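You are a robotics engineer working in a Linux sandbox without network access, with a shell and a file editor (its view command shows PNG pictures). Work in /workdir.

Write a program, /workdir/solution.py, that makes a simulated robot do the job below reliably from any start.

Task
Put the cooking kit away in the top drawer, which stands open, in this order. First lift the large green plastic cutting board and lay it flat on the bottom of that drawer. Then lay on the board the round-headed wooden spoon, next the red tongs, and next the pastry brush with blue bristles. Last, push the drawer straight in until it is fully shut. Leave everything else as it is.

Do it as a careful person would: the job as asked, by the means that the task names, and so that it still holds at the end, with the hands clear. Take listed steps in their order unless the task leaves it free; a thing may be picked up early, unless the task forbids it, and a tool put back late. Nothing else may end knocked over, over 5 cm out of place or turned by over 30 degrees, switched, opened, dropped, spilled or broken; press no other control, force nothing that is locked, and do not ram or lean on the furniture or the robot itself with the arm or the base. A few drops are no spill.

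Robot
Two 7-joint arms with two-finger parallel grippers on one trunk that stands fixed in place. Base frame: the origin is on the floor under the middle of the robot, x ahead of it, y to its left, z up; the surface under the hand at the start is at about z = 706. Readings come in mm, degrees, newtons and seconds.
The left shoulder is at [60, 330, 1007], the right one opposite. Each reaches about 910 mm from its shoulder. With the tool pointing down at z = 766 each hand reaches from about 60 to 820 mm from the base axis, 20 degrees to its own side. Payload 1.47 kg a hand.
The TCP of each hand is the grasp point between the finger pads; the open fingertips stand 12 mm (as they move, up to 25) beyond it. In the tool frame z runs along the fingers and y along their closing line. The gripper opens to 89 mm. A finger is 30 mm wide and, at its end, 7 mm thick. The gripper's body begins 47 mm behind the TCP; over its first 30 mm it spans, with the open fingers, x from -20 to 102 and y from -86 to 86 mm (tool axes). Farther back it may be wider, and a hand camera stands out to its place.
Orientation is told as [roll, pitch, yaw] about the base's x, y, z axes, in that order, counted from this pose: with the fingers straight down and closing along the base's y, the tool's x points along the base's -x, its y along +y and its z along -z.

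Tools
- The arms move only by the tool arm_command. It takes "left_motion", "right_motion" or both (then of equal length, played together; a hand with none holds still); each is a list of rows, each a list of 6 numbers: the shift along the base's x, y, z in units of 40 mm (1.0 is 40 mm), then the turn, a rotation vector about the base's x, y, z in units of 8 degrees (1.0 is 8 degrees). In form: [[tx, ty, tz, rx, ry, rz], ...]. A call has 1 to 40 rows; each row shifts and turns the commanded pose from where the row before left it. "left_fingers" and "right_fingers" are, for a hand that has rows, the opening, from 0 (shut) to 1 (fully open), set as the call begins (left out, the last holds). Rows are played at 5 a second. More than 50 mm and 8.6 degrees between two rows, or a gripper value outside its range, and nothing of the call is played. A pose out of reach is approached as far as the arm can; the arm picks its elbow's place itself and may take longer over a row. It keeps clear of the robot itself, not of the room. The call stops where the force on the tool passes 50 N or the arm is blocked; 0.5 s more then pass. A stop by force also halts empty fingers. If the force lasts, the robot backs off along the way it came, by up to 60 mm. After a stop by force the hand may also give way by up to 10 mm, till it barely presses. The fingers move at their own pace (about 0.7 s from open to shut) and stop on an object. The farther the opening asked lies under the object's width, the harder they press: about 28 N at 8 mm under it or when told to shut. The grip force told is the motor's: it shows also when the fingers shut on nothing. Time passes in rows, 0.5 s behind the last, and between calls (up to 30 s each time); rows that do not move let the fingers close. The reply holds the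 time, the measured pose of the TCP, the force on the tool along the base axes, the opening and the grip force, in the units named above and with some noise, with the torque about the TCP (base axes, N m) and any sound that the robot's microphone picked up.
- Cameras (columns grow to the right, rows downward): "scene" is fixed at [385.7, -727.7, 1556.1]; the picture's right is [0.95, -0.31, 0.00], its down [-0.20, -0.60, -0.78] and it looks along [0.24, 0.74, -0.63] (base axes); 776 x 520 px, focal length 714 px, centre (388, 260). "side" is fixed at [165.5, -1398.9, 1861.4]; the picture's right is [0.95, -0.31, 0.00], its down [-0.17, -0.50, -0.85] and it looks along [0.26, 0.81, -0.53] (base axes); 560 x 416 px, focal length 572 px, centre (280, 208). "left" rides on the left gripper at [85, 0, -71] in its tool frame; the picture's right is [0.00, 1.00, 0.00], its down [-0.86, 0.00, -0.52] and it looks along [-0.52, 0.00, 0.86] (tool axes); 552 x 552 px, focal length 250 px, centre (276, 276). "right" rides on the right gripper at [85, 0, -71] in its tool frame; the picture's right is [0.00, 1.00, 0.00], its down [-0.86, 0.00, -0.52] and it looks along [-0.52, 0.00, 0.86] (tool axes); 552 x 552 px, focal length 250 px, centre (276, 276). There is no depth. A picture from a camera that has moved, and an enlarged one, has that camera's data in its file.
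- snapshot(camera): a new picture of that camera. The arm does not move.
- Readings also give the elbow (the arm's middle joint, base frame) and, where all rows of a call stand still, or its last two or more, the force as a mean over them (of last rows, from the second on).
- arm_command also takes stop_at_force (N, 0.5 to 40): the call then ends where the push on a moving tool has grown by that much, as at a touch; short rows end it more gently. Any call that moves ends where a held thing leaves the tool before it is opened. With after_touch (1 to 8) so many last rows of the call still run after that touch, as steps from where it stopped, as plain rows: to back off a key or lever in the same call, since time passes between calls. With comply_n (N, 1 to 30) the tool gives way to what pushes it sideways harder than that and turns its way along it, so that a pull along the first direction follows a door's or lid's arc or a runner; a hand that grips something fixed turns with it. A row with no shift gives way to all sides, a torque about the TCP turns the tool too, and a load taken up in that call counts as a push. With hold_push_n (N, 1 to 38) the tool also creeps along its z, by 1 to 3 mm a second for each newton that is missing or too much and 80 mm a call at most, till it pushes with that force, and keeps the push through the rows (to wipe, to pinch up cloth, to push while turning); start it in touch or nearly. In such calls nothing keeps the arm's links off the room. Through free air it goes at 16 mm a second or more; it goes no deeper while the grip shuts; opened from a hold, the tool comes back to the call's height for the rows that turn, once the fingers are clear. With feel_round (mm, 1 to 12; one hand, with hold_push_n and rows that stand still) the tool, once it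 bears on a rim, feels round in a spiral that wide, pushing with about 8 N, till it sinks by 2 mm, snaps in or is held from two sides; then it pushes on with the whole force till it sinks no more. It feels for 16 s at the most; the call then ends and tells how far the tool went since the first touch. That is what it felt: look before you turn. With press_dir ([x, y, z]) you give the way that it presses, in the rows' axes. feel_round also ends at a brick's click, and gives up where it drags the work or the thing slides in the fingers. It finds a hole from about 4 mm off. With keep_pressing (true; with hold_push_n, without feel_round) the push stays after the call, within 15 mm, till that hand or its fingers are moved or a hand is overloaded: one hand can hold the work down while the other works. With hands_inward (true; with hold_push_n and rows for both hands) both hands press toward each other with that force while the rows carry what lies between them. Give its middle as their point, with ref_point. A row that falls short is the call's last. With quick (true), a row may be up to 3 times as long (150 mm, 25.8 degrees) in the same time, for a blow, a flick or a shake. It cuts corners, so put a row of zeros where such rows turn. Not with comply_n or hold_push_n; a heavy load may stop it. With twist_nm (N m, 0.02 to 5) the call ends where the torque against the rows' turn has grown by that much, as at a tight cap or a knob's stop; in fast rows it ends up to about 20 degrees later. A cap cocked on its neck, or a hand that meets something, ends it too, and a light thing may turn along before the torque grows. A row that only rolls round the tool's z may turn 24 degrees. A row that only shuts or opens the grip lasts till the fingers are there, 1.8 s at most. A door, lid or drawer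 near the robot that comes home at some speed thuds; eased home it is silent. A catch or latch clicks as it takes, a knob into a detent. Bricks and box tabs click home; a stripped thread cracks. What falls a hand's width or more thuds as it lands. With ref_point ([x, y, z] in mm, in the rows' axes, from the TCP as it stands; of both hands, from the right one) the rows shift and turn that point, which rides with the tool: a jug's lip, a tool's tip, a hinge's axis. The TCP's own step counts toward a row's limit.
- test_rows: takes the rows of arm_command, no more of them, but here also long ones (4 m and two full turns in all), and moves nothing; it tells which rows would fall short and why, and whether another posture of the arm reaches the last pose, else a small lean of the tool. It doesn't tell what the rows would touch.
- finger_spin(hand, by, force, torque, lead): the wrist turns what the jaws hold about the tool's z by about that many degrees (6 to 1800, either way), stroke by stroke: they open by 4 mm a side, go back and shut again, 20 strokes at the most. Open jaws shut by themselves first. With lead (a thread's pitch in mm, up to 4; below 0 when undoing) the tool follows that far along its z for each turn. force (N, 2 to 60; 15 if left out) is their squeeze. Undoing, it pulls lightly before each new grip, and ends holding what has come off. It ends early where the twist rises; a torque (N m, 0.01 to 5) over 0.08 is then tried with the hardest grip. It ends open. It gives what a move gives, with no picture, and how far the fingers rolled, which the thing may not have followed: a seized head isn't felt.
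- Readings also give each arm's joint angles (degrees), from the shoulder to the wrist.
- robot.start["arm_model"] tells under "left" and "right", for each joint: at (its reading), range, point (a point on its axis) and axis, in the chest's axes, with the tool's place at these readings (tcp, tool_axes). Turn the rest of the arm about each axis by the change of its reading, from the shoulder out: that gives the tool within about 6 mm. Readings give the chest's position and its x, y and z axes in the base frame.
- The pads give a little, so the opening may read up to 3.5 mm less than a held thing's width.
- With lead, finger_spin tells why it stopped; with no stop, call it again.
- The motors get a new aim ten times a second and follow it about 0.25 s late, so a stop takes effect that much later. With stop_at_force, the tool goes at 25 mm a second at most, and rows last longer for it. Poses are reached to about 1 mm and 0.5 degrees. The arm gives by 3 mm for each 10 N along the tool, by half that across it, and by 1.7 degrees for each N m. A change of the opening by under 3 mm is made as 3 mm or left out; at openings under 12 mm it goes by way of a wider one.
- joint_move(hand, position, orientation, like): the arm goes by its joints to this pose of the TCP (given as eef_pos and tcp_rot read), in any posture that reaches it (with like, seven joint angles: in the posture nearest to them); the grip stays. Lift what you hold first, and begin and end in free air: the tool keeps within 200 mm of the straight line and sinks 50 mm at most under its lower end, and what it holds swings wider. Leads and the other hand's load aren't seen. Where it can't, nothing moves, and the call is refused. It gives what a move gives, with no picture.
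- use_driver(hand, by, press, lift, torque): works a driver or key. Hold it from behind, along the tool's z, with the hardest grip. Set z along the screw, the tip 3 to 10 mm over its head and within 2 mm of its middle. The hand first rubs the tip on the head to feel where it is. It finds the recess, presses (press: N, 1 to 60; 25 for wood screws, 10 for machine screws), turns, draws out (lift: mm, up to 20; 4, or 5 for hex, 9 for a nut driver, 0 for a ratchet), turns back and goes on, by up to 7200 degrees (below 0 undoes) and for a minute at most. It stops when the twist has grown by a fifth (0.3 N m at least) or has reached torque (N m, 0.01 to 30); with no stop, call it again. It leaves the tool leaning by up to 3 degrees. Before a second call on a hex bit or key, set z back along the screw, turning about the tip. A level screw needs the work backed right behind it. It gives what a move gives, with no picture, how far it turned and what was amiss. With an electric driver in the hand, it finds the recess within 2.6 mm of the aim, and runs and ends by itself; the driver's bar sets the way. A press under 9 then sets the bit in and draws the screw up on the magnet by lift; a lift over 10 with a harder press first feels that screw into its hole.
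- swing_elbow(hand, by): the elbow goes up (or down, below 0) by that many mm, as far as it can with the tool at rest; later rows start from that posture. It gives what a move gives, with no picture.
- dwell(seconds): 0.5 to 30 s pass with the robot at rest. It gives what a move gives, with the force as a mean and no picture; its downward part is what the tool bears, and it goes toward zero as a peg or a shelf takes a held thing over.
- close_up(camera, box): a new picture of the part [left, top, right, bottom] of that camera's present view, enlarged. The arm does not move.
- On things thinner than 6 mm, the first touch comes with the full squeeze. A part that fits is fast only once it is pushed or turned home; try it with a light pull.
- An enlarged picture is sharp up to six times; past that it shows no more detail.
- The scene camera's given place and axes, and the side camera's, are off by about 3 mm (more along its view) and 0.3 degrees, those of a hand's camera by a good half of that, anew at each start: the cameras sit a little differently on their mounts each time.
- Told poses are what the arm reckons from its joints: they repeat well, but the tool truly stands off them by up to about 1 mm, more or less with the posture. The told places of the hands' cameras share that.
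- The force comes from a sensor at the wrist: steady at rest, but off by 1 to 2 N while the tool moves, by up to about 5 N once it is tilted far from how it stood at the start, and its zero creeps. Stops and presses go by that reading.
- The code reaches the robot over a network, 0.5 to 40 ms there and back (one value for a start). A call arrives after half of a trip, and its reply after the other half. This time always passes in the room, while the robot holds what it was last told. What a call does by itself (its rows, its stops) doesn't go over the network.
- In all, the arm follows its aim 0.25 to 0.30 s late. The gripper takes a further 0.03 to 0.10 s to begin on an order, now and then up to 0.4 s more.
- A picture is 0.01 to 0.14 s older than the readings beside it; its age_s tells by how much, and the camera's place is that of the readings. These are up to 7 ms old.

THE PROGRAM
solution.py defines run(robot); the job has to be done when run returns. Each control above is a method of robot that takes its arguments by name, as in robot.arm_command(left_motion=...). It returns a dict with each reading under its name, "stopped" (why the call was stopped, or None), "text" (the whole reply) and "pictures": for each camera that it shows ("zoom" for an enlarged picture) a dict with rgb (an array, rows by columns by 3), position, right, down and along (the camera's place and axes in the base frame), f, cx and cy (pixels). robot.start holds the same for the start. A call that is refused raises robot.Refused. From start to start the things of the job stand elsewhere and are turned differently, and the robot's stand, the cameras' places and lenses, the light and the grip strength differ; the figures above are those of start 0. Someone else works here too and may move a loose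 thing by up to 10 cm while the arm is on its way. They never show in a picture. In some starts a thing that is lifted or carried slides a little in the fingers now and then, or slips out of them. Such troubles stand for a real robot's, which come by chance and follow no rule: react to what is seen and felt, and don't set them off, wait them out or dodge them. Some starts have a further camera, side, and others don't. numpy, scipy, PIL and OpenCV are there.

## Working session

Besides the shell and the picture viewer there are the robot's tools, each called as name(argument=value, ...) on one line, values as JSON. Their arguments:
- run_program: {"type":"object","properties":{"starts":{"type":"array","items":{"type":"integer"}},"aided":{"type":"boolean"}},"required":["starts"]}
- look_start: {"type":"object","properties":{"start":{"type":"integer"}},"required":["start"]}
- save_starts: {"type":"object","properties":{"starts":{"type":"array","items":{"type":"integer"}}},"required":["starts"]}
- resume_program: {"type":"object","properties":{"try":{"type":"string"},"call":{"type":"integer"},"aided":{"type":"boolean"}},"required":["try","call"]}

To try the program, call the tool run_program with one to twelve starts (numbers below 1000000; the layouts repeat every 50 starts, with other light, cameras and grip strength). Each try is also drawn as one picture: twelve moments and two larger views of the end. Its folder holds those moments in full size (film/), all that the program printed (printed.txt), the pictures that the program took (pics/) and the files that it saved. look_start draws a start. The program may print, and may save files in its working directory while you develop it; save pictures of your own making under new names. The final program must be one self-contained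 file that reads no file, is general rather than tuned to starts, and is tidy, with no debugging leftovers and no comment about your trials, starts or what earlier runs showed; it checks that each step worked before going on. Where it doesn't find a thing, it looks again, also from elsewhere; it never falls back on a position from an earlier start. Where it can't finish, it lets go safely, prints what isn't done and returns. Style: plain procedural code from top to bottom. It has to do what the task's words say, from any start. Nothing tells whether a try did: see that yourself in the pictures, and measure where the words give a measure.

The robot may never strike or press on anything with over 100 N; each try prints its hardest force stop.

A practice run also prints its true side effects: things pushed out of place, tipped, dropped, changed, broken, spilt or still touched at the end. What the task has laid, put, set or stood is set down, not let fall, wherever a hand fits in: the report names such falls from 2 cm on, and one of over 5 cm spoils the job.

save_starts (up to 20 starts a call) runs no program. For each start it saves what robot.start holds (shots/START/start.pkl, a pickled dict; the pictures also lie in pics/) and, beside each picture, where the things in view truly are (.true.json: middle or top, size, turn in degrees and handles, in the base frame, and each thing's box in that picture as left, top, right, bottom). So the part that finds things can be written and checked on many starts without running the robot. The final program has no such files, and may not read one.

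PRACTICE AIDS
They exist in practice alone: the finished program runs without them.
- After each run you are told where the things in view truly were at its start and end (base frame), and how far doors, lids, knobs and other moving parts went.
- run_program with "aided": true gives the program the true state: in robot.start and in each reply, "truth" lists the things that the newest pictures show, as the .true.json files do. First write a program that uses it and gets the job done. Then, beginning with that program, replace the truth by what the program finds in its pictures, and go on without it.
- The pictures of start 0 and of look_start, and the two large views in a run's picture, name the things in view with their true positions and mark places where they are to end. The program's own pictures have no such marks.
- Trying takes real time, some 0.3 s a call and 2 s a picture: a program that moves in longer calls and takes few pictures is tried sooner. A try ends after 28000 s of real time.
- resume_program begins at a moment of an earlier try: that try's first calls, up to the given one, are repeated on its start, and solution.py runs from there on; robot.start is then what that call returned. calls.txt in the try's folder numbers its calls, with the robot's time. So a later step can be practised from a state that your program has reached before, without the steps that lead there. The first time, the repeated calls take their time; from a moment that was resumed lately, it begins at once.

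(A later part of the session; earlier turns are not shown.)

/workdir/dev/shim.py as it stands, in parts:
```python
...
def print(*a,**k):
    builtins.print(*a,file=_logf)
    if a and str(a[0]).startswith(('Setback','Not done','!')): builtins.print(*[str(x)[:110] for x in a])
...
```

run_program(starts=[2,4,8,10,11,12,13,14], aided=true)

```text
start 2: the program ran to its end; ended at 269 s after 141 calls; force stops 0; side effects: none; picture: runs/022_start2/film.png
truly, at the start (base frame, mm): plastic board middle [870.0, 110.0, 917.0], turned -90.0 degrees; top linen unit drawer inside top [513.0, 1.0, 706.0], turned -90.0 degrees; wooden spoon middle [890.0, -137.0, 858.0], turned -177.0 degrees; tongs middle [793.0, -58.0, 865.0], turned -179.0 degrees; pastry brush middle [749.0, -259.0, 857.0], turned 165.0 degrees; top linen unit drawer middle [445.0, 1.0, 725.0], slid to 450.0 (shut 0.0, open 495.0)
truly, at the end (base frame, mm): plastic board middle [947.0, -19.0, 711.0], turned -100.0 degrees; wooden spoon middle [996.0, -24.0, 724.0], turned 81.0 degrees; tongs middle [906.0, 3.0, 731.0], turned 80.0 degrees; pastry brush middle [846.0, -5.0, 722.0], turned -99.0 degrees; top linen unit drawer middle [895.0, 1.0, 725.0], slid to -0.0 (shut 0.0, open 495.0)
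truly, parts that move: top linen unit drawer slides from 0 (shut) to 495 (open) mm: 450 at the start, -0 to 450 on the way, -0 at the end; soap dispenser pump slides from 0 (shut) to 13 (open) mm: -0 at the start, -0 to -0 on the way, -0 at the end; second linen unit drawer slides from 0 (shut) to 495 (open) mm: 0 at the start, 0 to 0 on the way, 0 at the end; third linen unit drawer slides from 0 (shut) to 495 (open) mm: 0 at the start, 0 to 0 on the way, 0 at the end
Setback: stopped in row 23 (left hand): the held thing left the tool; the commanded pose is now the measured o
Setback: stopped in row 37 (right hand): the held thing left the tool; the commanded pose is now the measured

start 4: the program ran to its end; ended at 247 s after 120 calls; force stops 0; side effects: none; picture: runs/022_start4/film.png
truly, at the start (base frame, mm): plastic board middle [870.0, 360.0, 917.0], turned -90.0 degrees; top linen unit drawer inside top [513.0, 251.0, 706.0], turned -90.0 degrees; wooden spoon middle [886.0, 182.0, 858.0], turned 13.0 degrees; tongs middle [825.0, 74.0, 865.0], turned 0.0 degrees; pastry brush middle [753.0, -76.0, 856.0], turned -175.0 degrees; top linen unit drawer middle [446.0, 251.0, 725.0], slid to 450.0 (shut 0.0, open 495.0); glass tumbler middle [796.0, -168.0, 901.0], turned -90.0 degrees; glass tumbler middle [802.0, -254.0, 901.0], turned -90.0 degrees
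truly, at the end (base frame, mm): plastic board middle [995.0, 214.0, 711.0], turned -90.0 degrees; wooden spoon middle [1043.0, 206.0, 724.0], turned 90.0 degrees; tongs middle [954.0, 219.0, 731.0], turned 90.0 degrees; pastry brush middle [894.0, 212.0, 722.0], turned -90.0 degrees; top linen unit drawer middle [896.0, 251.0, 725.0], slid to 0.0 (shut 0.0, open 495.0)
truly, parts that move: top linen unit drawer slides from 0 (shut) to 495 (open) mm: 450 at the start, -0 to 450 on the way, 0 at the end; soap dispenser pump slides from 0 (shut) to 13 (open) mm: -0 at the start, -0 to -0 on the way, -0 at the end; second linen unit drawer slides from 0 (shut) to 495 (open) mm: 0 at the start, 0 to 0 on the way, 0 at the end; third linen unit drawer slides from 0 (shut) to 495 (open) mm: 0 at the start, 0 to 0 on the way, 0 at the end

start 8: the program ran to its end; ended at 250 s after 121 calls; force stops 0; side effects: none; picture: runs/022_start8/film.png
truly, at the start (base frame, mm): plastic board middle [870.0, 60.0, 917.0], turned -90.0 degrees; top linen unit drawer inside top [513.0, -49.0, 706.0], turned -90.0 degrees; wooden spoon middle [873.0, -133.0, 858.0], turned 7.0 degrees; tongs middle [825.0, -225.0, 865.0], turned 0.0 degrees; pastry brush middle [775.0, -325.0, 856.0], turned -155.0 degrees; top linen unit drawer middle [445.0, -49.0, 725.0], slid to 450.0 (shut 0.0, open 495.0)
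truly, at the end (base frame, mm): plastic board middle [999.0, -48.0, 711.0], turned -90.0 degrees; wooden spoon middle [1057.0, -49.0, 724.0], turned 89.0 degrees; tongs middle [963.0, -35.0, 731.0], turned 90.0 degrees; pastry brush middle [907.0, -40.0, 722.0], turned -91.0 degrees; top linen unit drawer middle [895.0, -49.0, 725.0], slid to -0.0 (shut 0.0, open 495.0)
truly, parts that move: top linen unit drawer slides from 0 (shut) to 495 (open) mm: 450 at the start, -0 to 450 on the way, -0 at the end; soap dispenser pump slides from 0 (shut) to 13 (open) mm: -0 at the start, -0 to -0 on the way, -0 at the end; second linen unit drawer slides from 0 (shut) to 495 (open) mm: 0 at the start, 0 to 0 on the way, 0 at the end

start 10: the program ran to its end; ended at 305 s after 151 calls; force stops 0; side effects: none; picture: runs/022_start10/film.png
truly, at the start (base frame, mm): plastic board middle [870.0, 260.0, 917.0], turned -90.0 degrees; top linen unit drawer inside top [513.0, 151.0, 706.0], turned -90.0 degrees; wooden spoon middle [814.0, 113.0, 858.0], turned -178.0 degrees; tongs middle [885.0, 1.0, 865.0], turned 168.0 degrees; pastry brush middle [745.0, -111.0, 857.0], turned -17.0 degrees; top linen unit drawer middle [445.0, 151.0, 725.0], slid to 450.0 (shut 0.0, open 495.0)
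truly, at the end (base frame, mm): plastic board middle [997.0, 154.0, 711.0], turned -90.0 degrees; wooden spoon middle [1049.0, 155.0, 724.0], turned 89.0 degrees; tongs middle [991.0, 140.0, 731.0], turned -90.0 degrees; pastry brush middle [903.0, 152.0, 722.0], turned 91.0 degrees; top linen unit drawer middle [895.0, 151.0, 725.0], slid to -0.0 (shut 0.0, open 495.0)
truly, parts that move: top linen unit drawer slides from 0 (shut) to 495 (open) mm: 450 at the start, -0 to 450 on the way, -0 at the end; soap dispenser pump slides from 0 (shut) to 13 (open) mm: -0 at the start, -0 to -0 on the way, -0 at the end; second linen unit drawer slides from 0 (shut) to 495 (open) mm: 0 at the start, 0 to 0 on the way, 0 at the end; third linen unit drawer slides from 0 (shut) to 495 (open) mm: 0 at the start, 0 to 0 on the way, 0 at the end
Setback: the fingers met something above the spoon.
Setback: stopped in row 40 (left hand): the held thing left the tool; the commanded pose is now the measured o

start 11: the program ran to its end; ended at 265 s after 131 calls; force stops 0; side effects: none; picture: runs/022_start11/film.png
truly, at the start (base frame, mm): plastic board middle [941.0, -290.0, 917.0], turned -135.0 degrees; top linen unit drawer inside top [611.0, -114.0, 706.0], turned -135.0 degrees; wooden spoon middle [868.0, -464.0, 858.0], turned -52.0 degrees; tongs middle [707.0, -460.0, 865.0], turned -45.0 degrees; pastry brush middle [630.0, -488.0, 857.0], turned -45.0 degrees; top linen unit drawer middle [563.0, -67.0, 725.0], slid to 450.0 (shut 0.0, open 495.0); glass tumbler middle [515.0, -611.0, 901.0], turned -135.0 degrees; glass tumbler middle [459.0, -676.0, 901.0], turned -135.0 degrees; tall white cup middle [687.0, -637.0, 909.0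], turned -135.0 degrees; wire draining rack middle [568.0, -738.0, 853.0], turned -135.0 degrees
truly, at the end (base frame, mm): plastic board middle [953.0, -455.0, 711.0], turned -135.0 degrees; wooden spoon middle [987.0, -485.0, 724.0], turned 45.0 degrees; tongs middle [931.0, -408.0, 731.0], turned 45.0 degrees; pastry brush middle [883.0, -377.0, 722.0], turned 46.0 degrees; top linen unit drawer middle [881.0, -385.0, 725.0], slid to -0.0 (shut 0.0, open 495.0); glass tumbler middle [515.0, -611.0, 901.0], turned -135.0 degrees
truly, parts that move: top linen unit drawer slides from 0 (shut) to 495 (open) mm: 450 at the start, -0 to 450 on the way, -0 at the end; soap dispenser pump slides from 0 (shut) to 13 (open) mm: -0 at the start, -0 to -0 on the way, -0 at the end; second linen unit drawer slides from 0 (shut) to 495 (open) mm: 0 at the start, 0 to 0 on the way, 0 at the end; third linen unit drawer slides from 0 (shut) to 495 (open) mm: 0 at the start, 0 to 0 on the way, 0 at the end
Setback: the fingers met something above the tongs.

start 12: the program ran to its end; ended at 285 s after 140 calls; force stops 0; side effects: none; picture: runs/022_start12/film.png
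truly, at the start (base frame, mm): plastic board middle [870.0, -140.0, 917.0], turned -90.0 degrees; top linen unit drawer inside top [513.0, -249.0, 706.0], turned -90.0 degrees; wooden spoon middle [973.0, -295.0, 858.0], turned -177.0 degrees; tongs middle [825.0, -426.0, 865.0], turned 0.0 degrees; pastry brush middle [790.0, -500.0, 857.0], turned 0.0 degrees; top linen unit drawer middle [445.0, -249.0, 725.0], slid to 450.0 (shut 0.0, open 495.0)
truly, at the end (base frame, mm): plastic board middle [997.0, -250.0, 711.0], turned -90.0 degrees; wooden spoon middle [1051.0, -244.0, 724.0], turned -90.0 degrees; tongs middle [954.0, -241.0, 731.0], turned 91.0 degrees; pastry brush middle [896.0, -257.0, 722.0], turned 90.0 degrees; top linen unit drawer middle [895.0, -249.0, 725.0], slid to -0.0 (shut 0.0, open 495.0)
truly, parts that move: top linen unit drawer slides from 0 (shut) to 495 (open) mm: 450 at the start, -0 to 450 on the way, -0 at the end; soap dispenser pump slides from 0 (shut) to 13 (open) mm: -0 at the start, -0 to -0 on the way, -0 at the end; second linen unit drawer slides from 0 (shut) to 495 (open) mm: 0 at the start, 0 to 0 on the way, 0 at the end; third linen unit drawer slides from 0 (shut) to 495 (open) mm: 0 at the start, 0 to 0 on the way, 0 at the end
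Setback: stopped in row 40 (right hand): the held thing left the tool; the commanded pose is now the measured

start 13: the program ran to its end; ended at 250 s after 120 calls; force stops 0; side effects: none; picture: runs/022_start13/film.png
truly, at the start (base frame, mm): plastic board middle [870.0, -140.0, 917.0], turned -90.0 degrees; top linen unit drawer inside top [513.0, -249.0, 706.0], turned -90.0 degrees; wooden spoon middle [979.0, -304.0, 858.0], turned 170.0 degrees; tongs middle [842.0, -405.0, 865.0], turned 4.0 degrees; pastry brush middle [752.0, -547.0, 856.0], turned 180.0 degrees; top linen unit drawer middle [445.0, -249.0, 725.0], slid to 450.0 (shut 0.0, open 495.0)
truly, at the end (base frame, mm): plastic board middle [1001.0, -218.0, 711.0], turned -90.0 degrees; wooden spoon middle [1052.0, -220.0, 724.0], turned 90.0 degrees; tongs middle [960.0, -204.0, 731.0], turned 89.0 degrees; pastry brush middle [900.0, -216.0, 722.0], turned -91.0 degrees; top linen unit drawer middle [895.0, -249.0, 725.0], slid to -0.0 (shut 0.0, open 495.0)
truly, parts that move: top linen unit drawer slides from 0 (shut) to 495 (open) mm: 450 at the start, -0 to 450 on the way, -0 at the end; soap dispenser pump slides from 0 (shut) to 13 (open) mm: -0 at the start, -0 to -0 on the way, -0 at the end; second linen unit drawer slides from 0 (shut) to 495 (open) mm: 0 at the start, 0 to 0 on the way, 0 at the end; third linen unit drawer slides from 0 (shut) to 495 (open) mm: 0 at the start, 0 to 0 on the way, 0 at the end

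start 14: the program ran to its end; ended at 353 s after 180 calls; force stops 0; side effects: none; picture: runs/022_start14/film.png
truly, at the start (base frame, mm): plastic board middle [870.0, 10.0, 917.0], turned -90.0 degrees; top linen unit drawer inside top [513.0, -99.0, 706.0], turned -90.0 degrees; wooden spoon middle [847.0, -130.0, 858.0], turned -4.0 degrees; tongs middle [865.0, -246.0, 865.0], turned 14.0 degrees; pastry brush middle [790.0, -350.0, 857.0], turned 0.0 degrees; top linen unit drawer middle [445.0, -99.0, 725.0], slid to 450.0 (shut 0.0, open 495.0)
truly, at the end (base frame, mm): plastic board middle [999.0, -97.0, 711.0], turned -90.0 degrees; wooden spoon middle [1051.0, -99.0, 724.0], turned -90.0 degrees; tongs middle [961.0, -83.0, 731.0], turned 90.0 degrees; pastry brush middle [906.0, -98.0, 722.0], turned 92.0 degrees; top linen unit drawer middle [895.0, -99.0, 725.0], slid to -0.0 (shut 0.0, open 495.0)
truly, parts that move: top linen unit drawer slides from 0 (shut) to 495 (open) mm: 450 at the start, -0 to 450 on the way, -0 at the end; second linen unit drawer slides from 0 (shut) to 495 (open) mm: 0 at the start, 0 to 0 on the way, 0 at the end; soap dispenser pump slides from 0 (shut) to 13 (open) mm: -0 at the start, -0 to -0 on the way, -0 at the end; third linen unit drawer slides from 0 (shut) to 495 (open) mm: 0 at the start, 0 to 0 on the way, 0 at the end
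Setback: the spoon has moved.
Setback: stopped in row 33 (left hand): the held thing left the tool; the commanded pose is now the measured o
```

```bash
cd /workdir && for s in 2 10 12 14; do echo "== $s"; grep -B3 -A9 "Setback: stopped" runs/022_start$s/log.txt | cut -c1-150; done; grep -h "sound" runs/022_*/log.txt | cut -c1-30,150-400; cat runs/022_start2/calls.txt | sed -n 20,30p | cut -c1-300
```

```text
== 2
      see board [143.5 104.6 912.   89.3] 0.9 err [-8.7 -3.2] -0.6 true [146.7  95.9 916. ] tilt 1 z [907.0, 926.0] @23
  [24] 40s arm l [ 59.7 102.4 952.7] t88 y-2 F [ -1.7  -1.5 -10.4] w 11.2 27.8 q [  22   27    2  112 -150   51   69]   
  [25] 45s arm l [-252.3   -1.1  967.3] t58 y-0 F [-0.9 -1.3 -0.2] w 0.0 23.4 q [ 39 -11  17 143 -81  43  30]  stopped in row 23 (left hand): the held
Setback: stopped in row 23 (left hand): the held thing left the tool; the commanded pose is now the measured one.
  [26] 46s arm l [-252.3   -1.1  967.2] t58 y-1 F [-0.8 -1.3 -0.2] w 0.0 23.1 q [ 39 -11  17 143 -82  43  30]   
  [27] 48s arm l [-252.2   -1.   967.2] t58 y-1 F [-0.8 -1.3 -0.3] w 30.0 0.2 q [ 39 -11  17 143 -82  43  30]   
  [28] 49s arm l [-253.2   -0.9 1027.1] t58 y-1 F [-0.6 -1.7  0. ] w 30.0 0.1 q [ 40 -18  16 141 -71  44  17]   
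  [29] 50s arm l [-251.6   -1.  1059.9] t58 y-1 F [-0.5 -1.6 -0.1] w 30.0 0.1 q [ 41 -20  15 138 -66  45  10]   
      see board [-173.8  -21.8  705.5   80. ] 0.89 err [-7.1 -4.6] 0.1 true [-170.5  -29.7  711. ] tilt 0 z [705.0, 716.0] @31
      see spoon [ 221.5 -142.6  850.  -177.3] 0.96 err [ 1.6 -5.8] -0.2 true [ 223.3 -148.2  858. ] tilt 0 z [850.0, 866.0] @31
      see tongs [ 134.6  -47.4  850.  -178.9] 0.68 err [ 1.5 -7.6] 0.2 true [126.5 -69.1 865. ] tilt 0 z [850.0, 880.0] @31
      see brush [  78.3 -268.2  850.   165.9] 0.88 err [ 4.2 -0.7] 1.0 true [  82.2 -270.   857. ] tilt 4 z [850.0, 863.0] @31
  [32] 55s joi l [-255.2   -2.6 1060.9] t30 y-42 F [ 0.1 -0.7  0.2] w 30.0 0.0 q [ 42 -22   1 134   0  37   0] like [ 42 -21   0 134   0  37   0]  
--
  [50] 83s arm r [ 183.9 -149.5  880.3] t30 y3 F [-0.4 -0.2 -0.1] w 10.8 27.4 q [ 11  60   7  51 -17  41  20]   
  [51] 84s arm r [ 183.7 -149.7  894.5] t30 y3 F [-0.1 -0.5 -0.6] w 10.8 27.7 q [ 12  59   7  51 -17  42  20]   
  [52] 92s arm r [-115.8    6.5  790.1] t30 y-99 F [ 0.1 -0.6 -0.1] w 0.0 23.3 q [ 40  60   4  55 -22  90 147]  stopped in row 37 (right hand): the he
Setback: stopped in row 37 (right hand): the held thing left the tool; the commanded pose is now the measured one.
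  [53] 93s arm r [-115.9    6.5  790.2] t30 y-99 F [-0.2 -0.7 -0.1] w 0.0 22.3 q [ 40  60   4  55 -22  90 147]   
  [54] 95s arm r [-115.9    6.5  790.2] t30 y-99 F [-0.2 -0.7 -0.2] w 27.9 0.0 q [ 40  60   4  55 -22  90 147]   
  [55] 97s arm r [-116.     6.8  874.3] t30 y-99 F [-0.4 -0.6 -0.3] w 27.9 0.0 q [ 41  56   4  49 -21 100 144]   
  [56] 99s arm r [-211.3  -81.  1060.2] t30 y-99 F [-0.2 -0.5 -0.4] w 27.9 0.1 q [ 40  19   4  78 -20 107 141]   
      see board [-173.8  -21.8  705.5   80. ] 0.9 err [-7.2 -4.6] 0.1 true [-170.5  -29.7  711. ] tilt 0 z [705.0, 716.0] @58
      see spoon [-134.4  -38.7  716.5   90.3] 0.98 err [6.  2.9] 0.4 true [-131.5  -44.7  724. ] tilt 13 z [711.0, 737.0] @58
      see tongs [ 130.9  -47.2  850.  -179.2] 0.69 err [ 5.2 -7.8] -0.1 true [126.5 -69.1 865. ] tilt 0 z [850.0, 880.0] @58
      see brush [  78.4 -268.2  850.   165.9] 0.88 err [ 4.1 -0.8] 1.0 true [  82.2 -270.   857. ] tilt 4 z [850.0, 863.0] @58
   plan spoon 2.6 ('right', 40, 15, '[-122.5  -30.8  716.5 -100. ]', 4)
== 10
  [60] 113s arm l [188.3 -33.7 880.7] t41 y11 F [ 0.2  1.3 -1.4] w 11.2 22.6 q [ 42  70 -50  55  34  34  10]   
  [61] 114s arm l [189.2 -34.9 924.8] t40 y11 F [ 1.   1.4 -2.3] w 11.2 22.9 q [ 41  67 -50  52  32  39  10]   
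  [62] 123s arm l [-68.   45.2 763.1] t41 y-81 F [-0.5 -0.7  0.1] w 0.0 18.8 q [ 124  -62 -119  116  -23   27  -85]  stopped in row 40 (left hand): th
Setback: stopped in row 40 (left hand): the held thing left the tool; the commanded pose is now the measured one.
  [63] 124s arm l [-68.   45.3 763.2] t41 y-81 F [-0.5 -0.6  0.1] w 0.0 19.0 q [ 124  -62 -119  116  -23   27  -85]   
  [64] 126s arm l [-68.   45.3 763.2] t41 y-81 F [-0.5 -0.6  0.2] w 28.0 0.1 q [ 124  -62 -119  116  -23   27  -85]   
  [65] 128s arm l [-68.1  45.4 875.2] t41 y-81 F [-0.3 -0.4 -0.4] w 28.0 0.0 q [ 116  -54 -105  117  -18   37  -81]   
  [66] 130s arm l [-102.3   42.7 1060.4] t41 y-81 F [-0.5 -0.5 -0.4] w 28.0 0.1 q [101 -44 -80 112  -9  56 -73]   
      see board [-120.9    2.   705.5   90.3] 0.6 err [-0.2  4.5] 0.5 true [-125.4    1.8  711. ] tilt 0 z [705.0, 716.0] @68
      see spoon [-60.7  -6.2 716.5  89.4] 1.0 err [-1.8 -2.8] 0.5 true [-63.4  -4.4 724. ] tilt 0 z [716.0, 732.0] @68
      see tongs [ 229.6 -141.2  850.   167.8] 0.76 err [-0.8  0.5] -0.1 true [ 216.2 -152.1  865. ] tilt 0 z [850.0, 880.0] @68
      see brush [  80.5 -264.5  850.   -16.5] 0.92 err [4.6 0.7] 0.7 true [  76.  -263.8  857. ] tilt 3 z [850.0, 864.0] @68
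   plan spoon 4.0 ('left', 40, 17, '[-68.9   2.3 716.5  90.3]', 41)
== 12
  [49] 100s arm r [258.4 -56.3 878.9] t50 y10 F [-0.  -0.2  0.2] w 11.2 25.1 q [ 10  69 -17  47  50  19 -30]   
  [50] 102s arm r [258.3 -56.2 896.5] t50 y10 F [-0.2 -0.1 -0.8] w 11.2 25.1 q [ 10  67 -18  48  50  20 -29]   
  [51] 110s arm r [-82.6 -50.5 776.3] t51 y97 F [ 0.1  0.1 -0.2] w 0.0 20.2 q [  -2   43  -16   98   58   79 -134]  stopped in row 40 (right hand): th
Setback: stopped in row 40 (right hand): the held thing left the tool; the commanded pose is now the measured one.
  [52] 111s arm r [-82.6 -50.5 776.4] t51 y97 F [-0.2 -0.6  0.1] w 0.0 20.7 q [  -2   43  -16   98   58   79 -134]   
  [53] 113s arm r [-82.6 -50.5 776.4] t51 y97 F [-0.  -0.3  0.1] w 28.1 0.1 q [  -2   43  -16   98   58   79 -134]   
  [54] 115s arm r [-82.8 -50.5 875.2] t51 y97 F [-0.2  0.  -0.2] w 28.1 0.1 q [  -2   32  -17   98   54   85 -126]   
  [55] 117s arm r [-170.   -24.9 1059.6] t51 y97 F [ 0.1 -0.5 -0.2] w 28.1 0.2 q [   1    2  -18  109   46   94 -111]   
      see board [-126.    -2.1  705.5  -89.9] 0.64 err [ 1.  -1.6] 0.2 true [-124.4   -1.1  711. ] tilt 0 z [705.0, 716.0] @57
      see spoon [-100.1   -6.8  716.5  -94.7] 1.0 err [ 3.8 -1.5] -0.6 true [-98.4  -3.1 724. ] tilt 0 z [716.0, 732.0] @57
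      see tongs [ 147.2 -193.2  850.     0.6] 0.58 err [-0.2 -1.8] 0.7 true [ 157.4 -177.4  865. ] tilt 0 z [850.0, 880.0] @57
      see brush [ 124.8 -252.   850.     0.4] 0.98 err [ 2.6 -0.6] 0.5 true [ 122.3 -251.4  857. ] tilt 4 z [849.0, 864.0] @57
   plan spoon 1.7 ('right', 40, 15, '[-74.   -2.  716.5  90.1]', 15)
== 14
  [88] 147s arm l [ 91.2 -29.5 879.5] t40 y-4 F [ 0.5  0.5 -0.4] w 11.6 28.0 q [ 53  73 -43  42  20  39  33]   
  [89] 148s arm l [ 90.9 -29.5 895.2] t40 y-4 F [ 0.2  0.1 -1.2] w 11.6 28.2 q [ 52  72 -43  41  20  41  33]   
  [90] 155s arm l [-69.6  44.6 760.8] t40 y-90 F [ 1.1 -0.4 -0.7] w 0.0 23.0 q [-23  77  64  95 -45  30 -47]  stopped in row 33 (left hand): the held 
Setback: stopped in row 33 (left hand): the held thing left the tool; the commanded pose is now the measured one.
  [91] 157s arm l [-69.7  44.6 760.7] t40 y-90 F [ 1.1 -0.5 -0.6] w 0.0 22.7 q [-23  77  64  95 -45  30 -47]   
  [92] 159s arm l [-69.7  44.6 760.7] t40 y-90 F [ 1.1 -0.5 -0.5] w 27.9 0.0 q [-23  77  64  95 -45  30 -47]   
  [93] 161s arm l [-69.8  44.6 875.4] t40 y-90 F [ 1.1 -0.6 -0.6] w 27.9 0.1 q [-27  67  73  96 -39  39 -45]   
  [94] 162s arm l [-168.4   84.7 1059.6] t40 y-90 F [ 1.2 -0.7 -0.4] w 27.9 0.1 q [-50  53 100 111 -30  51 -36]   
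      see board [-122.6    4.9  705.5   90. ] 0.95 err [-4.7  3.2] -0.1 true [-125.8    0.2  711. ] tilt 0 z [705.0, 716.0] @96
      see spoon [-68.9  14.8 716.5 -90. ] 0.98 err [-2.6  1. ] -0.1 true [-69.9  12.2 724. ] tilt 0 z [716.0, 732.0] @96
      see tongs [ 189.3 -163.3  850.    14.5] 0.86 err [1.5 0.8] 0.4 true [ 194.3 -148.4  865. ] tilt 0 z [850.0, 880.0] @96
      see brush [ 121.4 -250.   850.     0.1] 0.99 err [2.  2.5] 0.0 true [ 119.5 -252.5  857. ] tilt 4 z [849.0, 864.0] @96
   plan spoon 1.8 ('left', 40, 15, '[-70.6   4.9 716.5 -90. ]', 30)
20 36.6 s arm_command
21 36.7 s snapshot
22 36.9 s snapshot
23 37.1 s snapshot
24 39.5 s arm_command
25 44.6 s arm_command
26 46.0 s arm_command
27 47.7 s arm_command
28 49.3 s arm_command
29 50.0 s arm_command
30 50.0 s snapshot
```

View /workdir/runs/022_start2/film.png

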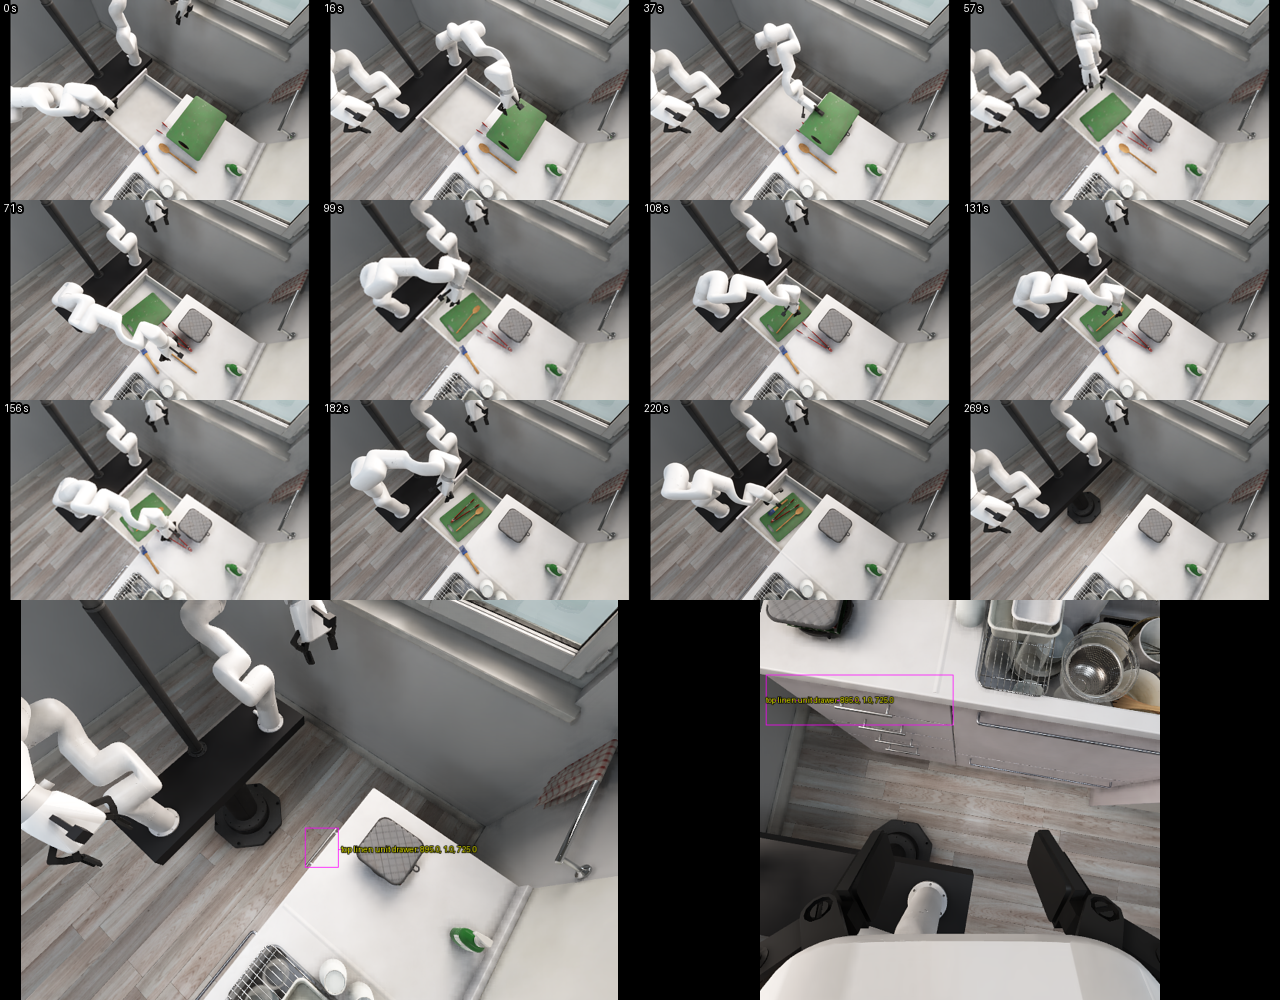

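```bash
cd /workdir && cat > dev/dig.sh <<'EOF'
for d in "$@"; do echo "== $d"; grep -E "plan |Setback|Not done|ROOM|^!" $d/log.txt | sed -E 's/ +/ /g; s/stopped in row [0-9]+ //; s/; the commanded.*//' | cut -c1-100; done
EOF
sh dev/dig.sh runs/022_start{14,10}; grep -h ROOM runs/022*/log.txt; python3 - <<'EOF'
import re,glob,collections
S=collections.defaultdict(list)
for f in glob.glob('/workdir/runs/02[12]*/log.txt'):
    for l in open(f):
        m=re.match(r'\s+see (\w+) \[(.*?)\] ([\d.]+) err \[(.*?)\] (\S+) true \[(.*?)\]',l)
        if m:
            e=[float(x) for x in m[4].split()];p=[float(x) for x in m[2].split()];t=[float(x) for x in m[6].split()]
            ok=abs(e[0])<20 and abs(e[1])<14 and abs(float(m[5]))<6 and abs(p[2]-t[2])<25
            S[m[1],ok].append((float(m[3]),f[14:-8],l.strip()[:110]))
for k in sorted(S):
    v=sorted(S[k]);print(k,len(v),[v[int(q*(len(v)-1))][0] for q in (0,.05,.25,.5,.95,1)])
    if not k[1]:
        for x in v[-3:]: print('    ',x)
EOF
```

```text
== runs/022_start14
ROOM err [0.8 1.9] -0.07 -440.0
 plan spoon 1.9 ('left', -80, 40, '[-70.8 5.6 716.5 -89.9]', 64)
 plan spoon 0.7 ('left', -95, 40, '[-70.1 5.1 716.5 -90. ]', 75)
Setback: the spoon has moved.
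 plan spoon 1.9 ('left', -140, 61, '[130. -30. 850. -3.7]', 92)
 plan spoon 0.9 ('left', -140, 61, '[130. -30. 850. -4.1]', 95)
 plan spoon 1.5 ('left', -35, 40, '[-71.5 6. 716.5 -89.5]', 50)
 plan spoon 0.7 ('left', -35, 40, '[-70.1 5.3 716.5 -89.9]', 57)
Setback: (left hand): the held thing left the tool
 plan spoon 1.8 ('left', 40, 15, '[-70.6 4.9 716.5 -90. ]', 30)
 plan spoon 0.8 ('left', 40, 15, '[-73.3 3.6 716.5 -89.9]', 33)
 plan tongs 16.8 ('right', -25, 30, '[ 100. -180. 850. -0.5]', -9)
 plan tongs 0.8 ('right', -25, 30, '[-148.1 4.9 716.5 90.1]', 13)
 plan brush 1.8 ('right', -5, 15, '[-220.6 5. 716.5 -90. ]', 8)
 plan brush 0.6 ('right', -20, 15, '[-219.9 3.5 716.5 90.3]', 15)
== runs/022_start10
ROOM err [-1.6 1.2] 0.14 -440.0
 plan spoon 1.6 ('left', 40, 30, '[-69.1 -0.1 716.5 -90. ]', 24)
 plan spoon 0.7 ('left', 40, 30, '[-69.1 -0.1 716.5 -90. ]', 25)
Setback: the fingers met something above the spoon.
 plan spoon 2.9 ('left', 40, 41, '[-69.4 1.8 716.5 90.2]', 52)
 plan spoon 1.1 ('left', 40, 41, '[-64.4 0.5 716.5 90. ]', 57)
Setback: (left hand): the held thing left the tool
 plan spoon 4.0 ('left', 40, 17, '[-68.9 2.3 716.5 90.3]', 41)
 plan spoon 0.9 ('left', 40, 17, '[-73.7 0.9 716.5 89.8]', 39)
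 plan tongs 1.7 ('left', 35, 50, '[-146.8 1.5 716.5 -90. ]', 26)
 plan tongs 0.6 ('left', 35, 50, '[-146.8 1.5 716.5 -90. ]', 29)
 plan brush 1.2 ('left', 10, 40, '[-218.9 -0.3 716.5 90.1]', 9)
 plan brush 0.7 ('left', 10, 40, '[-218.9 -0.3 716.5 90.1]', 10)
ROOM err [-1.6  1.2] 0.14 -440.0
ROOM err [-1.2  1.8] -0.01 -438.0
ROOM err [-2.6  0.1] 0.07 -440.0
ROOM err [-8.  -0.7] -0.15 -433.0
ROOM err [0.8 1.9] -0.07 -440.0
ROOM err [-3.5  9.7] 0.08 -437.0
ROOM err [-3.8 -2.8] -0.01 -437.0
ROOM err [-0.2  2.6] 0.04 -438.0
('board', False) 5 [0.21, 0.21, 0.31, 0.34, 0.38, 0.39]
     (0.34, '022_start10', 'see board [ -56.2  -58.8  705.5 -179.9] 0.34 err [60.4 69.4] -89.8 true [-125.4    1.8  711. ] tilt 0 z [705.0')
     (0.38, '022_start4', 'see board [-69.2  21.9 705.5   0.3] 0.38 err [-56.1  56.1] -89.7 true [-125.2  -34.2  711. ] tilt 0 z [705.0, ')
     (0.39, '022_start12', 'see board [-66.5  57.7 705.5   0.1] 0.39 err [-58.9  57.8] -89.8 true [-124.4   -1.1  711. ] tilt 0 z [705.0, ')
('board', True) 181 [0.29, 0.44, 0.6, 0.7, 0.99, 1.0]
('brush', False) 10 [0.28, 0.28, 0.29, 0.3, 0.55, 0.55]
     (0.35, '022_start12', 'see brush [ 255.5  -57.5  850.  -172.1] 0.35 err [133.  194.1] -172.0 true [ 122.3 -251.4  857. ] tilt 4 z [84')
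     (0.55, '021_start2', 'see brush [ 117.1 -157.6  850.  -174.3] 0.55 err [  -4.4 -117.5] 20.8 true [  82.3 -269.9  857. ] tilt 4 z [85')
     (0.55, '022_start2', 'see brush [ 116.6 -157.8  850.  -174.1] 0.55 err [  -4.  -117.4] 21.0 true [  82.2 -270.   857. ] tilt 4 z [85')
('brush', True) 175 [0.44, 0.56, 0.85, 0.92, 0.99, 1.0]
('spoon', False) 17 [0.35, 0.35, 0.43, 0.45, 0.85, 0.85]
     (0.65, '022_start10', 'see spoon [-29.5  -2.7 850.   89.2] 0.65 err [ -4.5 -43.9] 0.3 true [-73.4   2.6 724. ] tilt 0 z [716.0, 732.0')
     (0.85, '022_start11', 'see spoon [-45.8 -18.2 850.   90. ] 0.85 err [-20.  -35.7] -0.0 true [-81.5   1.8 724. ] tilt 0 z [716.0, 732.')
     (0.85, '022_start12', 'see spoon [-46.9  42.6 850.  -90.4] 0.85 err [-37.8  23.4] -0.3 true [-70.4   4.8 724. ] tilt 0 z [716.0, 732.')
('spoon', True) 176 [0.48, 0.65, 0.88, 0.97, 1.0, 1.0]
('tongs', False) 5 [0.0, 0.0, 0.0, 0.0, 0.0, 0.01]
     (0.0, '022_start2', 'see tongs [ 352. -360.  850.   32.] 0.0 err [-210.8  308.5] -148.9 true [126.5 -69.1 865. ] tilt 0 z [850.0, 8')
     (0.0, '022_start2', 'see tongs [ 544. -256.  850. -120.] 0.0 err [-404.5  207.6] 59.1 true [126.5 -69.1 865. ] tilt 0 z [850.0, 880')
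     (0.01, '022_start11', 'see tongs [ 141.2   73.1  912.  -175.3] 0.01 err [  66.4 -302.8] 94.7 true [-175.6   16.6  731. ] tilt 0 z [71')
('tongs', True) 181 [0.25, 0.47, 0.68, 0.79, 0.9, 0.94]
```

run_program(starts=[15,17,19,20,23,26,27,28,30,36], aided=true)

```text
start 15: the program ran to its end; ended at 295 s after 141 calls; force stops 0; side effects: none; picture: runs/023_start15/film.png
truly, at the start (base frame, mm): plastic board middle [870.0, 60.0, 917.0], turned -90.0 degrees; top linen unit drawer inside top [513.0, -49.0, 706.0], turned -90.0 degrees; wooden spoon middle [883.0, -163.0, 858.0], turned -176.0 degrees; tongs middle [936.0, -257.0, 865.0], turned 179.0 degrees; pastry brush middle [834.0, -83.0, 856.0], turned 8.0 degrees; top linen unit drawer middle [445.0, -49.0, 725.0], slid to 450.0 (shut 0.0, open 495.0)
truly, at the end (base frame, mm): plastic board middle [995.0, -52.0, 711.0], turned -90.0 degrees; wooden spoon middle [1055.0, -54.0, 724.0], turned 90.0 degrees; tongs middle [954.0, -47.0, 731.0], turned 90.0 degrees; pastry brush middle [897.0, -57.0, 722.0], turned 91.0 degrees; top linen unit drawer middle [895.0, -49.0, 725.0], slid to -0.0 (shut 0.0, open 495.0)
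truly, parts that move: top linen unit drawer slides from 0 (shut) to 495 (open) mm: 450 at the start, -0 to 450 on the way, -0 at the end; soap dispenser pump slides from 0 (shut) to 13 (open) mm: -0 at the start, -0 to -0 on the way, -0 at the end; second linen unit drawer slides from 0 (shut) to 495 (open) mm: 0 at the start, 0 to 0 on the way, 0 at the end; third linen unit drawer slides from 0 (shut) to 495 (open) mm: 0 at the start, 0 to 0 on the way, 0 at the end
Setback: stopped in row 30 (right hand): the held thing left the tool; the commanded pose is now the measured

start 17: the program ran to its end; ended at 370 s after 136 calls; force stops 0; side effects: none; picture: runs/023_start17/film.png
truly, at the start (base frame, mm): plastic board middle [870.0, 160.0, 917.0], turned -90.0 degrees; top linen unit drawer inside top [513.0, 51.0, 706.0], turned -90.0 degrees; wooden spoon middle [926.0, -24.0, 858.0], turned -175.0 degrees; tongs middle [825.0, -126.0, 865.0], turned 0.0 degrees; pastry brush middle [767.0, -245.0, 856.0], turned 23.0 degrees; top linen unit drawer middle [445.0, 51.0, 725.0], slid to 450.0 (shut 0.0, open 495.0)
truly, at the end (base frame, mm): plastic board middle [545.0, 54.0, 711.0], turned -90.0 degrees; top linen unit drawer inside top [513.0, 51.0, 706.0], turned -90.0 degrees; wooden spoon middle [608.0, 82.0, 724.0], turned -87.0 degrees; tongs middle [499.0, 94.0, 731.0], turned 94.0 degrees; pastry brush middle [767.0, -245.0, 856.0], turned 23.0 degrees; top linen unit drawer middle [446.0, 51.0, 725.0], slid to 449.9 (shut 0.0, open 495.0)
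truly, parts that move: top linen unit drawer slides from 0 (shut) to 495 (open) mm: 450 at the start, 449.9 to 450 on the way, 449.9 at the end; soap dispenser pump slides from 0 (shut) to 13 (open) mm: -0 at the start, -0 to -0 on the way, -0 at the end; second linen unit drawer slides from 0 (shut) to 495 (open) mm: 0 at the start, 0 to 0 on the way, 0 at the end
Setback: the fingers met something before the board's edge.
Setback: the fingers missed the spoon.
Setback: stopped in row 4 (left hand): the held thing left the tool; the commanded pose is now the measured on
Setback: neither arm can reach the brush.
Setback: neither arm can reach the brush.
Setback: neither arm can reach the brush.
Setback: neither arm can reach the brush.
Setback: neither arm can reach the brush.
Setback: neither arm can reach the brush.
Setback: neither arm can reach the brush.
Setback: neither arm can reach the brush.
Setback: neither arm can reach the brush.
Setback: neither arm can reach the brush.
Setback: neither arm can reach the brush.
Setback: neither arm can reach the brush.
Not done: lay the brush on the board; see that all lies in its place; shut the drawer.

start 19: the program ran to its end; ended at 254 s after 121 calls; force stops 0; side effects: none; picture: runs/023_start19/film.png
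truly, at the start (base frame, mm): plastic board middle [870.0, 60.0, 917.0], turned -90.0 degrees; top linen unit drawer inside top [513.0, -49.0, 706.0], turned -90.0 degrees; wooden spoon middle [983.0, -76.0, 858.0], turned 2.0 degrees; tongs middle [882.0, -222.0, 865.0], turned 4.0 degrees; pastry brush middle [790.0, -300.0, 857.0], turned 0.0 degrees; top linen unit drawer middle [445.0, -49.0, 725.0], slid to 450.0 (shut 0.0, open 495.0)
truly, at the end (base frame, mm): plastic board middle [996.0, -51.0, 711.0], turned -91.0 degrees; wooden spoon middle [1035.0, -28.0, 724.0], turned 90.0 degrees; tongs middle [985.0, -59.0, 731.0], turned -91.0 degrees; pastry brush middle [899.0, -52.0, 722.0], turned 89.0 degrees; top linen unit drawer middle [895.0, -49.0, 725.0], slid to -0.0 (shut 0.0, open 495.0)
truly, parts that move: top linen unit drawer slides from 0 (shut) to 495 (open) mm: 450 at the start, -0 to 450 on the way, -0 at the end; soap dispenser pump slides from 0 (shut) to 13 (open) mm: -0 at the start, -0 to -0 on the way, -0 at the end; second linen unit drawer slides from 0 (shut) to 495 (open) mm: 0 at the start, 0 to 0 on the way, 0 at the end

start 20: the program ran to its end; ended at 285 s after 141 calls; force stops 0; side effects: none; picture: runs/023_start20/film.png
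truly, at the start (base frame, mm): plastic board middle [941.0, -360.0, 917.0], turned -135.0 degrees; top linen unit drawer inside top [611.0, -185.0, 706.0], turned -135.0 degrees; wooden spoon middle [771.0, -516.0, 858.0], turned -45.0 degrees; tongs middle [828.0, -689.0, 865.0], turned 133.0 degrees; pastry brush middle [551.0, -575.0, 856.0], turned 141.0 degrees; top linen unit drawer middle [563.0, -137.0, 725.0], slid to 450.0 (shut 0.0, open 495.0); glass tumbler middle [515.0, -682.0, 901.0], turned -135.0 degrees; glass tumbler middle [459.0, -747.0, 901.0], turned -135.0 degrees
truly, at the end (base frame, mm): plastic board middle [952.0, -533.0, 711.0], turned -135.0 degrees; wooden spoon middle [996.0, -562.0, 724.0], turned -134.0 degrees; tongs middle [936.0, -538.0, 731.0], turned -135.0 degrees; pastry brush middle [884.0, -463.0, 722.0], turned -133.0 degrees; top linen unit drawer middle [881.0, -456.0, 725.0], slid to -0.0 (shut 0.0, open 495.0)
truly, parts that move: top linen unit drawer slides from 0 (shut) to 495 (open) mm: 450 at the start, -0 to 450 on the way, -0 at the end; soap dispenser pump slides from 0 (shut) to 13 (open) mm: -0 at the start, -0 to -0 on the way, -0 at the end; second linen unit drawer slides from 0 (shut) to 495 (open) mm: 0 at the start, 0 to 0 on the way, 0 at the end; third linen unit drawer slides from 0 (shut) to 495 (open) mm: 0 at the start, 0 to 0 on the way, 0 at the end
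Setback: the fingers met something above the spoon.
Setback: the fingers met something above the brush.

start 23: the program ran to its end; ended at 266 s after 134 calls; force stops 0; side effects: none; picture: runs/023_start23/film.png
truly, at the start (base frame, mm): plastic board middle [941.0, -290.0, 917.0], turned -135.0 degrees; top linen unit drawer inside top [611.0, -114.0, 706.0], turned -135.0 degrees; wooden spoon middle [847.0, -410.0, 858.0], turned 138.0 degrees; tongs middle [804.0, -551.0, 865.0], turned 136.0 degrees; pastry brush middle [630.0, -488.0, 857.0], turned -45.0 degrees; top linen unit drawer middle [563.0, -67.0, 725.0], slid to 450.0 (shut 0.0, open 495.0); glass tumbler middle [515.0, -611.0, 901.0], turned -135.0 degrees; glass tumbler middle [459.0, -676.0, 901.0], turned -135.0 degrees; tall white cup middle [687.0, -637.0, 909.0], turned -135.0 degrees
truly, at the end (base frame, mm): plastic board middle [934.0, -450.0, 711.0], turned -138.0 degrees; wooden spoon middle [980.0, -490.0, 724.0], turned -136.0 degrees; tongs middle [938.0, -457.0, 731.0], turned -134.0 degrees; pastry brush middle [875.0, -374.0, 722.0], turned 41.0 degrees; top linen unit drawer middle [881.0, -385.0, 725.0], slid to -0.0 (shut 0.0, open 495.0); glass tumbler middle [515.0, -611.0, 901.0], turned -135.0 degrees
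truly, parts that move: top linen unit drawer slides from 0 (shut) to 495 (open) mm: 450 at the start, -0 to 450 on the way, -0 at the end; soap dispenser pump slides from 0 (shut) to 13 (open) mm: -0 at the start, -0 to -0 on the way, -0 at the end; second linen unit drawer slides from 0 (shut) to 495 (open) mm: 0 at the start, 0 to 0 on the way, 0 at the end; third linen unit drawer slides from 0 (shut) to 495 (open) mm: 0 at the start, 0 to 0 on the way, 0 at the end
Setback: the fingers met something above the brush.

start 26: the program ran to its end; ended at 359 s after 165 calls; force stops 0; side effects: pressed on worktop with the arm or base; picture: runs/023_start26/film.png
truly, at the start (base frame, mm): plastic board middle [870.0, 160.0, 917.0], turned -90.0 degrees; top linen unit drawer inside top [513.0, 51.0, 706.0], turned -90.0 degrees; wooden spoon middle [860.0, -70.0, 858.0], turned 0.0 degrees; tongs middle [825.0, -125.0, 865.0], turned 0.0 degrees; pastry brush middle [775.0, -209.0, 857.0], turned -10.0 degrees; top linen unit drawer middle [445.0, 51.0, 725.0], slid to 450.0 (shut 0.0, open 495.0)
truly, at the end (base frame, mm): plastic board middle [1005.0, 46.0, 711.0], turned -90.0 degrees; wooden spoon middle [1048.0, 40.0, 724.0], turned 90.0 degrees; tongs middle [965.0, 53.0, 731.0], turned 91.0 degrees; pastry brush middle [908.0, 35.0, 722.0], turned 89.0 degrees; top linen unit drawer middle [895.0, 51.0, 725.0], slid to -0.0 (shut 0.0, open 495.0)
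truly, parts that move: top linen unit drawer slides from 0 (shut) to 495 (open) mm: 450 at the start, -0 to 450 on the way, -0 at the end; second linen unit drawer slides from 0 (shut) to 495 (open) mm: 0 at the start, 0 to 0 on the way, 0 at the end
Setback: stopped in row 37 (right hand): the arm was blocked (hand on something outside); the commanded pose i
Setback: stopped in row 34 (right hand): the arm was blocked (hand on something outside); the commanded pose i

start 27: the program ran to its end; ended at 256 s after 121 calls; force stops 0; side effects: none; picture: runs/023_start27/film.png
truly, at the start (base frame, mm): plastic board middle [870.0, 60.0, 917.0], turned -90.0 degrees; top linen unit drawer inside top [513.0, -49.0, 706.0], turned -90.0 degrees; wooden spoon middle [860.0, -170.0, 858.0], turned 0.0 degrees; tongs middle [825.0, -226.0, 865.0], turned 0.0 degrees; pastry brush middle [799.0, -102.0, 856.0], turned -173.0 degrees; top linen unit drawer middle [445.0, -49.0, 725.0], slid to 450.0 (shut 0.0, open 495.0)
truly, at the end (base frame, mm): plastic board middle [994.0, -51.0, 711.0], turned -90.0 degrees; wooden spoon middle [1043.0, -50.0, 724.0], turned -90.0 degrees; tongs middle [950.0, -37.0, 731.0], turned 91.0 degrees; pastry brush middle [892.0, -53.0, 722.0], turned 89.0 degrees; top linen unit drawer middle [895.0, -49.0, 725.0], slid to -0.0 (shut 0.0, open 495.0)
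truly, parts that move: top linen unit drawer slides from 0 (shut) to 495 (open) mm: 450 at the start, -0 to 450 on the way, -0 at the end; soap dispenser pump slides from 0 (shut) to 13 (open) mm: -0 at the start, -0 to -0 on the way, -0 at the end; second linen unit drawer slides from 0 (shut) to 495 (open) mm: 0 at the start, 0 to 0 on the way, 0 at the end

start 28: the program ran to its end; ended at 327 s after 161 calls; force stops 0; side effects: none; picture: runs/023_start28/film.png
truly, at the start (base frame, mm): plastic board middle [870.0, 60.0, 917.0], turned -90.0 degrees; top linen unit drawer inside top [513.0, -49.0, 706.0], turned -90.0 degrees; wooden spoon middle [995.0, -102.0, 858.0], turned 8.0 degrees; tongs middle [988.0, -223.0, 865.0], turned 15.0 degrees; pastry brush middle [766.0, -352.0, 856.0], turned 162.0 degrees; top linen unit drawer middle [445.0, -49.0, 725.0], slid to 450.0 (shut 0.0, open 495.0)
truly, at the end (base frame, mm): plastic board middle [993.0, -48.0, 711.0], turned -90.0 degrees; wooden spoon middle [1049.0, -50.0, 724.0], turned 90.0 degrees; tongs middle [966.0, -36.0, 731.0], turned 91.0 degrees; pastry brush middle [909.0, -50.0, 722.0], turned 89.0 degrees; top linen unit drawer middle [895.0, -49.0, 725.0], slid to -0.0 (shut 0.0, open 495.0)
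truly, parts that move: top linen unit drawer slides from 0 (shut) to 495 (open) mm: 450 at the start, -0 to 450 on the way, -0 at the end; soap dispenser pump slides from 0 (shut) to 13 (open) mm: -0 at the start, -0 to -0 on the way, -0 at the end; second linen unit drawer slides from 0 (shut) to 495 (open) mm: 0 at the start, 0 to 0 on the way, 0 at the end; third linen unit drawer slides from 0 (shut) to 495 (open) mm: 0 at the start, 0 to 0 on the way, 0 at the end
Setback: the tongs has moved.

start 30: the program ran to its end; ended at 323 s after 163 calls; force stops 0; side effects: none; picture: runs/023_start30/film.png
truly, at the start (base frame, mm): plastic board middle [941.0, -360.0, 917.0], turned -135.0 degrees; top linen unit drawer inside top [611.0, -185.0, 706.0], turned -135.0 degrees; wooden spoon middle [774.0, -476.0, 858.0], turned -48.0 degrees; tongs middle [834.0, -719.0, 865.0], turned -53.0 degrees; pastry brush middle [645.0, -517.0, 856.0], turned -31.0 degrees; top linen unit drawer middle [563.0, -137.0, 725.0], slid to 450.0 (shut 0.0, open 495.0); glass tumbler middle [515.0, -682.0, 901.0], turned -135.0 degrees
truly, at the end (base frame, mm): plastic board middle [951.0, -532.0, 711.0], turned -135.0 degrees; wooden spoon middle [992.0, -573.0, 724.0], turned 46.0 degrees; tongs middle [932.0, -490.0, 731.0], turned 44.0 degrees; pastry brush middle [882.0, -465.0, 722.0], turned 45.0 degrees; top linen unit drawer middle [881.0, -456.0, 725.0], slid to -0.0 (shut 0.0, open 495.0)
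truly, parts that move: top linen unit drawer slides from 0 (shut) to 495 (open) mm: 450 at the start, -0 to 450 on the way, -0 at the end; soap dispenser pump slides from 0 (shut) to 13 (open) mm: -0 at the start, -0 to -0 on the way, -0 at the end; second linen unit drawer slides from 0 (shut) to 495 (open) mm: 0 at the start, 0 to 0 on the way, 0 at the end; third linen unit drawer slides from 0 (shut) to 495 (open) mm: 0 at the start, 0 to 0 on the way, 0 at the end; blue spray trigger turns from 0 (shut) to 20 (open) degrees: -0 at the start, -0 to -0 on the way, -0 at the end
Setback: the tongs isn't where it was.
Setback: the tongs isn't where it was.

start 36: the program ran to its end; ended at 491 s after 225 calls; force stops 0; side effects: none; picture: runs/023_start36/film.png
truly, at the start (base frame, mm): plastic board middle [870.0, 260.0, 917.0], turned -90.0 degrees; top linen unit drawer inside top [513.0, 151.0, 706.0], turned -90.0 degrees; wooden spoon middle [800.0, 44.0, 858.0], turned 177.0 degrees; tongs middle [798.0, -32.0, 865.0], turned 178.0 degrees; pastry brush middle [767.0, -143.0, 856.0], turned -157.0 degrees; top linen unit drawer middle [446.0, 151.0, 725.0], slid to 450.0 (shut 0.0, open 495.0)
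truly, at the end (base frame, mm): plastic board middle [538.0, 152.0, 711.0], turned -90.0 degrees; top linen unit drawer inside top [513.0, 151.0, 706.0], turned -90.0 degrees; wooden spoon middle [586.0, 159.0, 724.0], turned -90.0 degrees; tongs middle [527.0, 145.0, 731.0], turned -89.0 degrees; pastry brush middle [767.0, -143.0, 856.0], turned -157.0 degrees; top linen unit drawer middle [446.0, 151.0, 725.0], slid to 449.9 (shut 0.0, open 495.0)
truly, parts that move: top linen unit drawer slides from 0 (shut) to 495 (open) mm: 450 at the start, 449.9 to 450 on the way, 449.9 at the end; second linen unit drawer slides from 0 (shut) to 495 (open) mm: 0 at the start, 0 to 0 on the way, 0 at the end; third linen unit drawer slides from 0 (shut) to 495 (open) mm: 0 at the start, 0 to 0 on the way, 0 at the end
Setback: the fingers met something above the spoon.
Setback: stopped in row 10 (left hand): the held thing left the tool; the commanded pose is now the measured o
Setback: the spoon isn't where it was.
Setback: the spoon isn't where it was.
Setback: the spoon isn't where it was.
Setback: the spoon isn't where it was.
Setback: the fingers missed the spoon.
Setback: stopped in row 11 (left hand): the held thing left the tool; the commanded pose is now the measured o
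Setback: neither arm can reach the brush.
Setback: neither arm can reach the brush.
Setback: neither arm can reach the brush.
Setback: neither arm can reach the brush.
Setback: neither arm can reach the brush.
Setback: neither arm can reach the brush.
Setback: neither arm can reach the brush.
Setback: neither arm can reach the brush.
Setback: neither arm can reach the brush.
Setback: neither arm can reach the brush.
Setback: neither arm can reach the brush.
Setback: neither arm can reach the brush.
Not done: lay the brush on the board; see that all lies in its place; shut the drawer.
```

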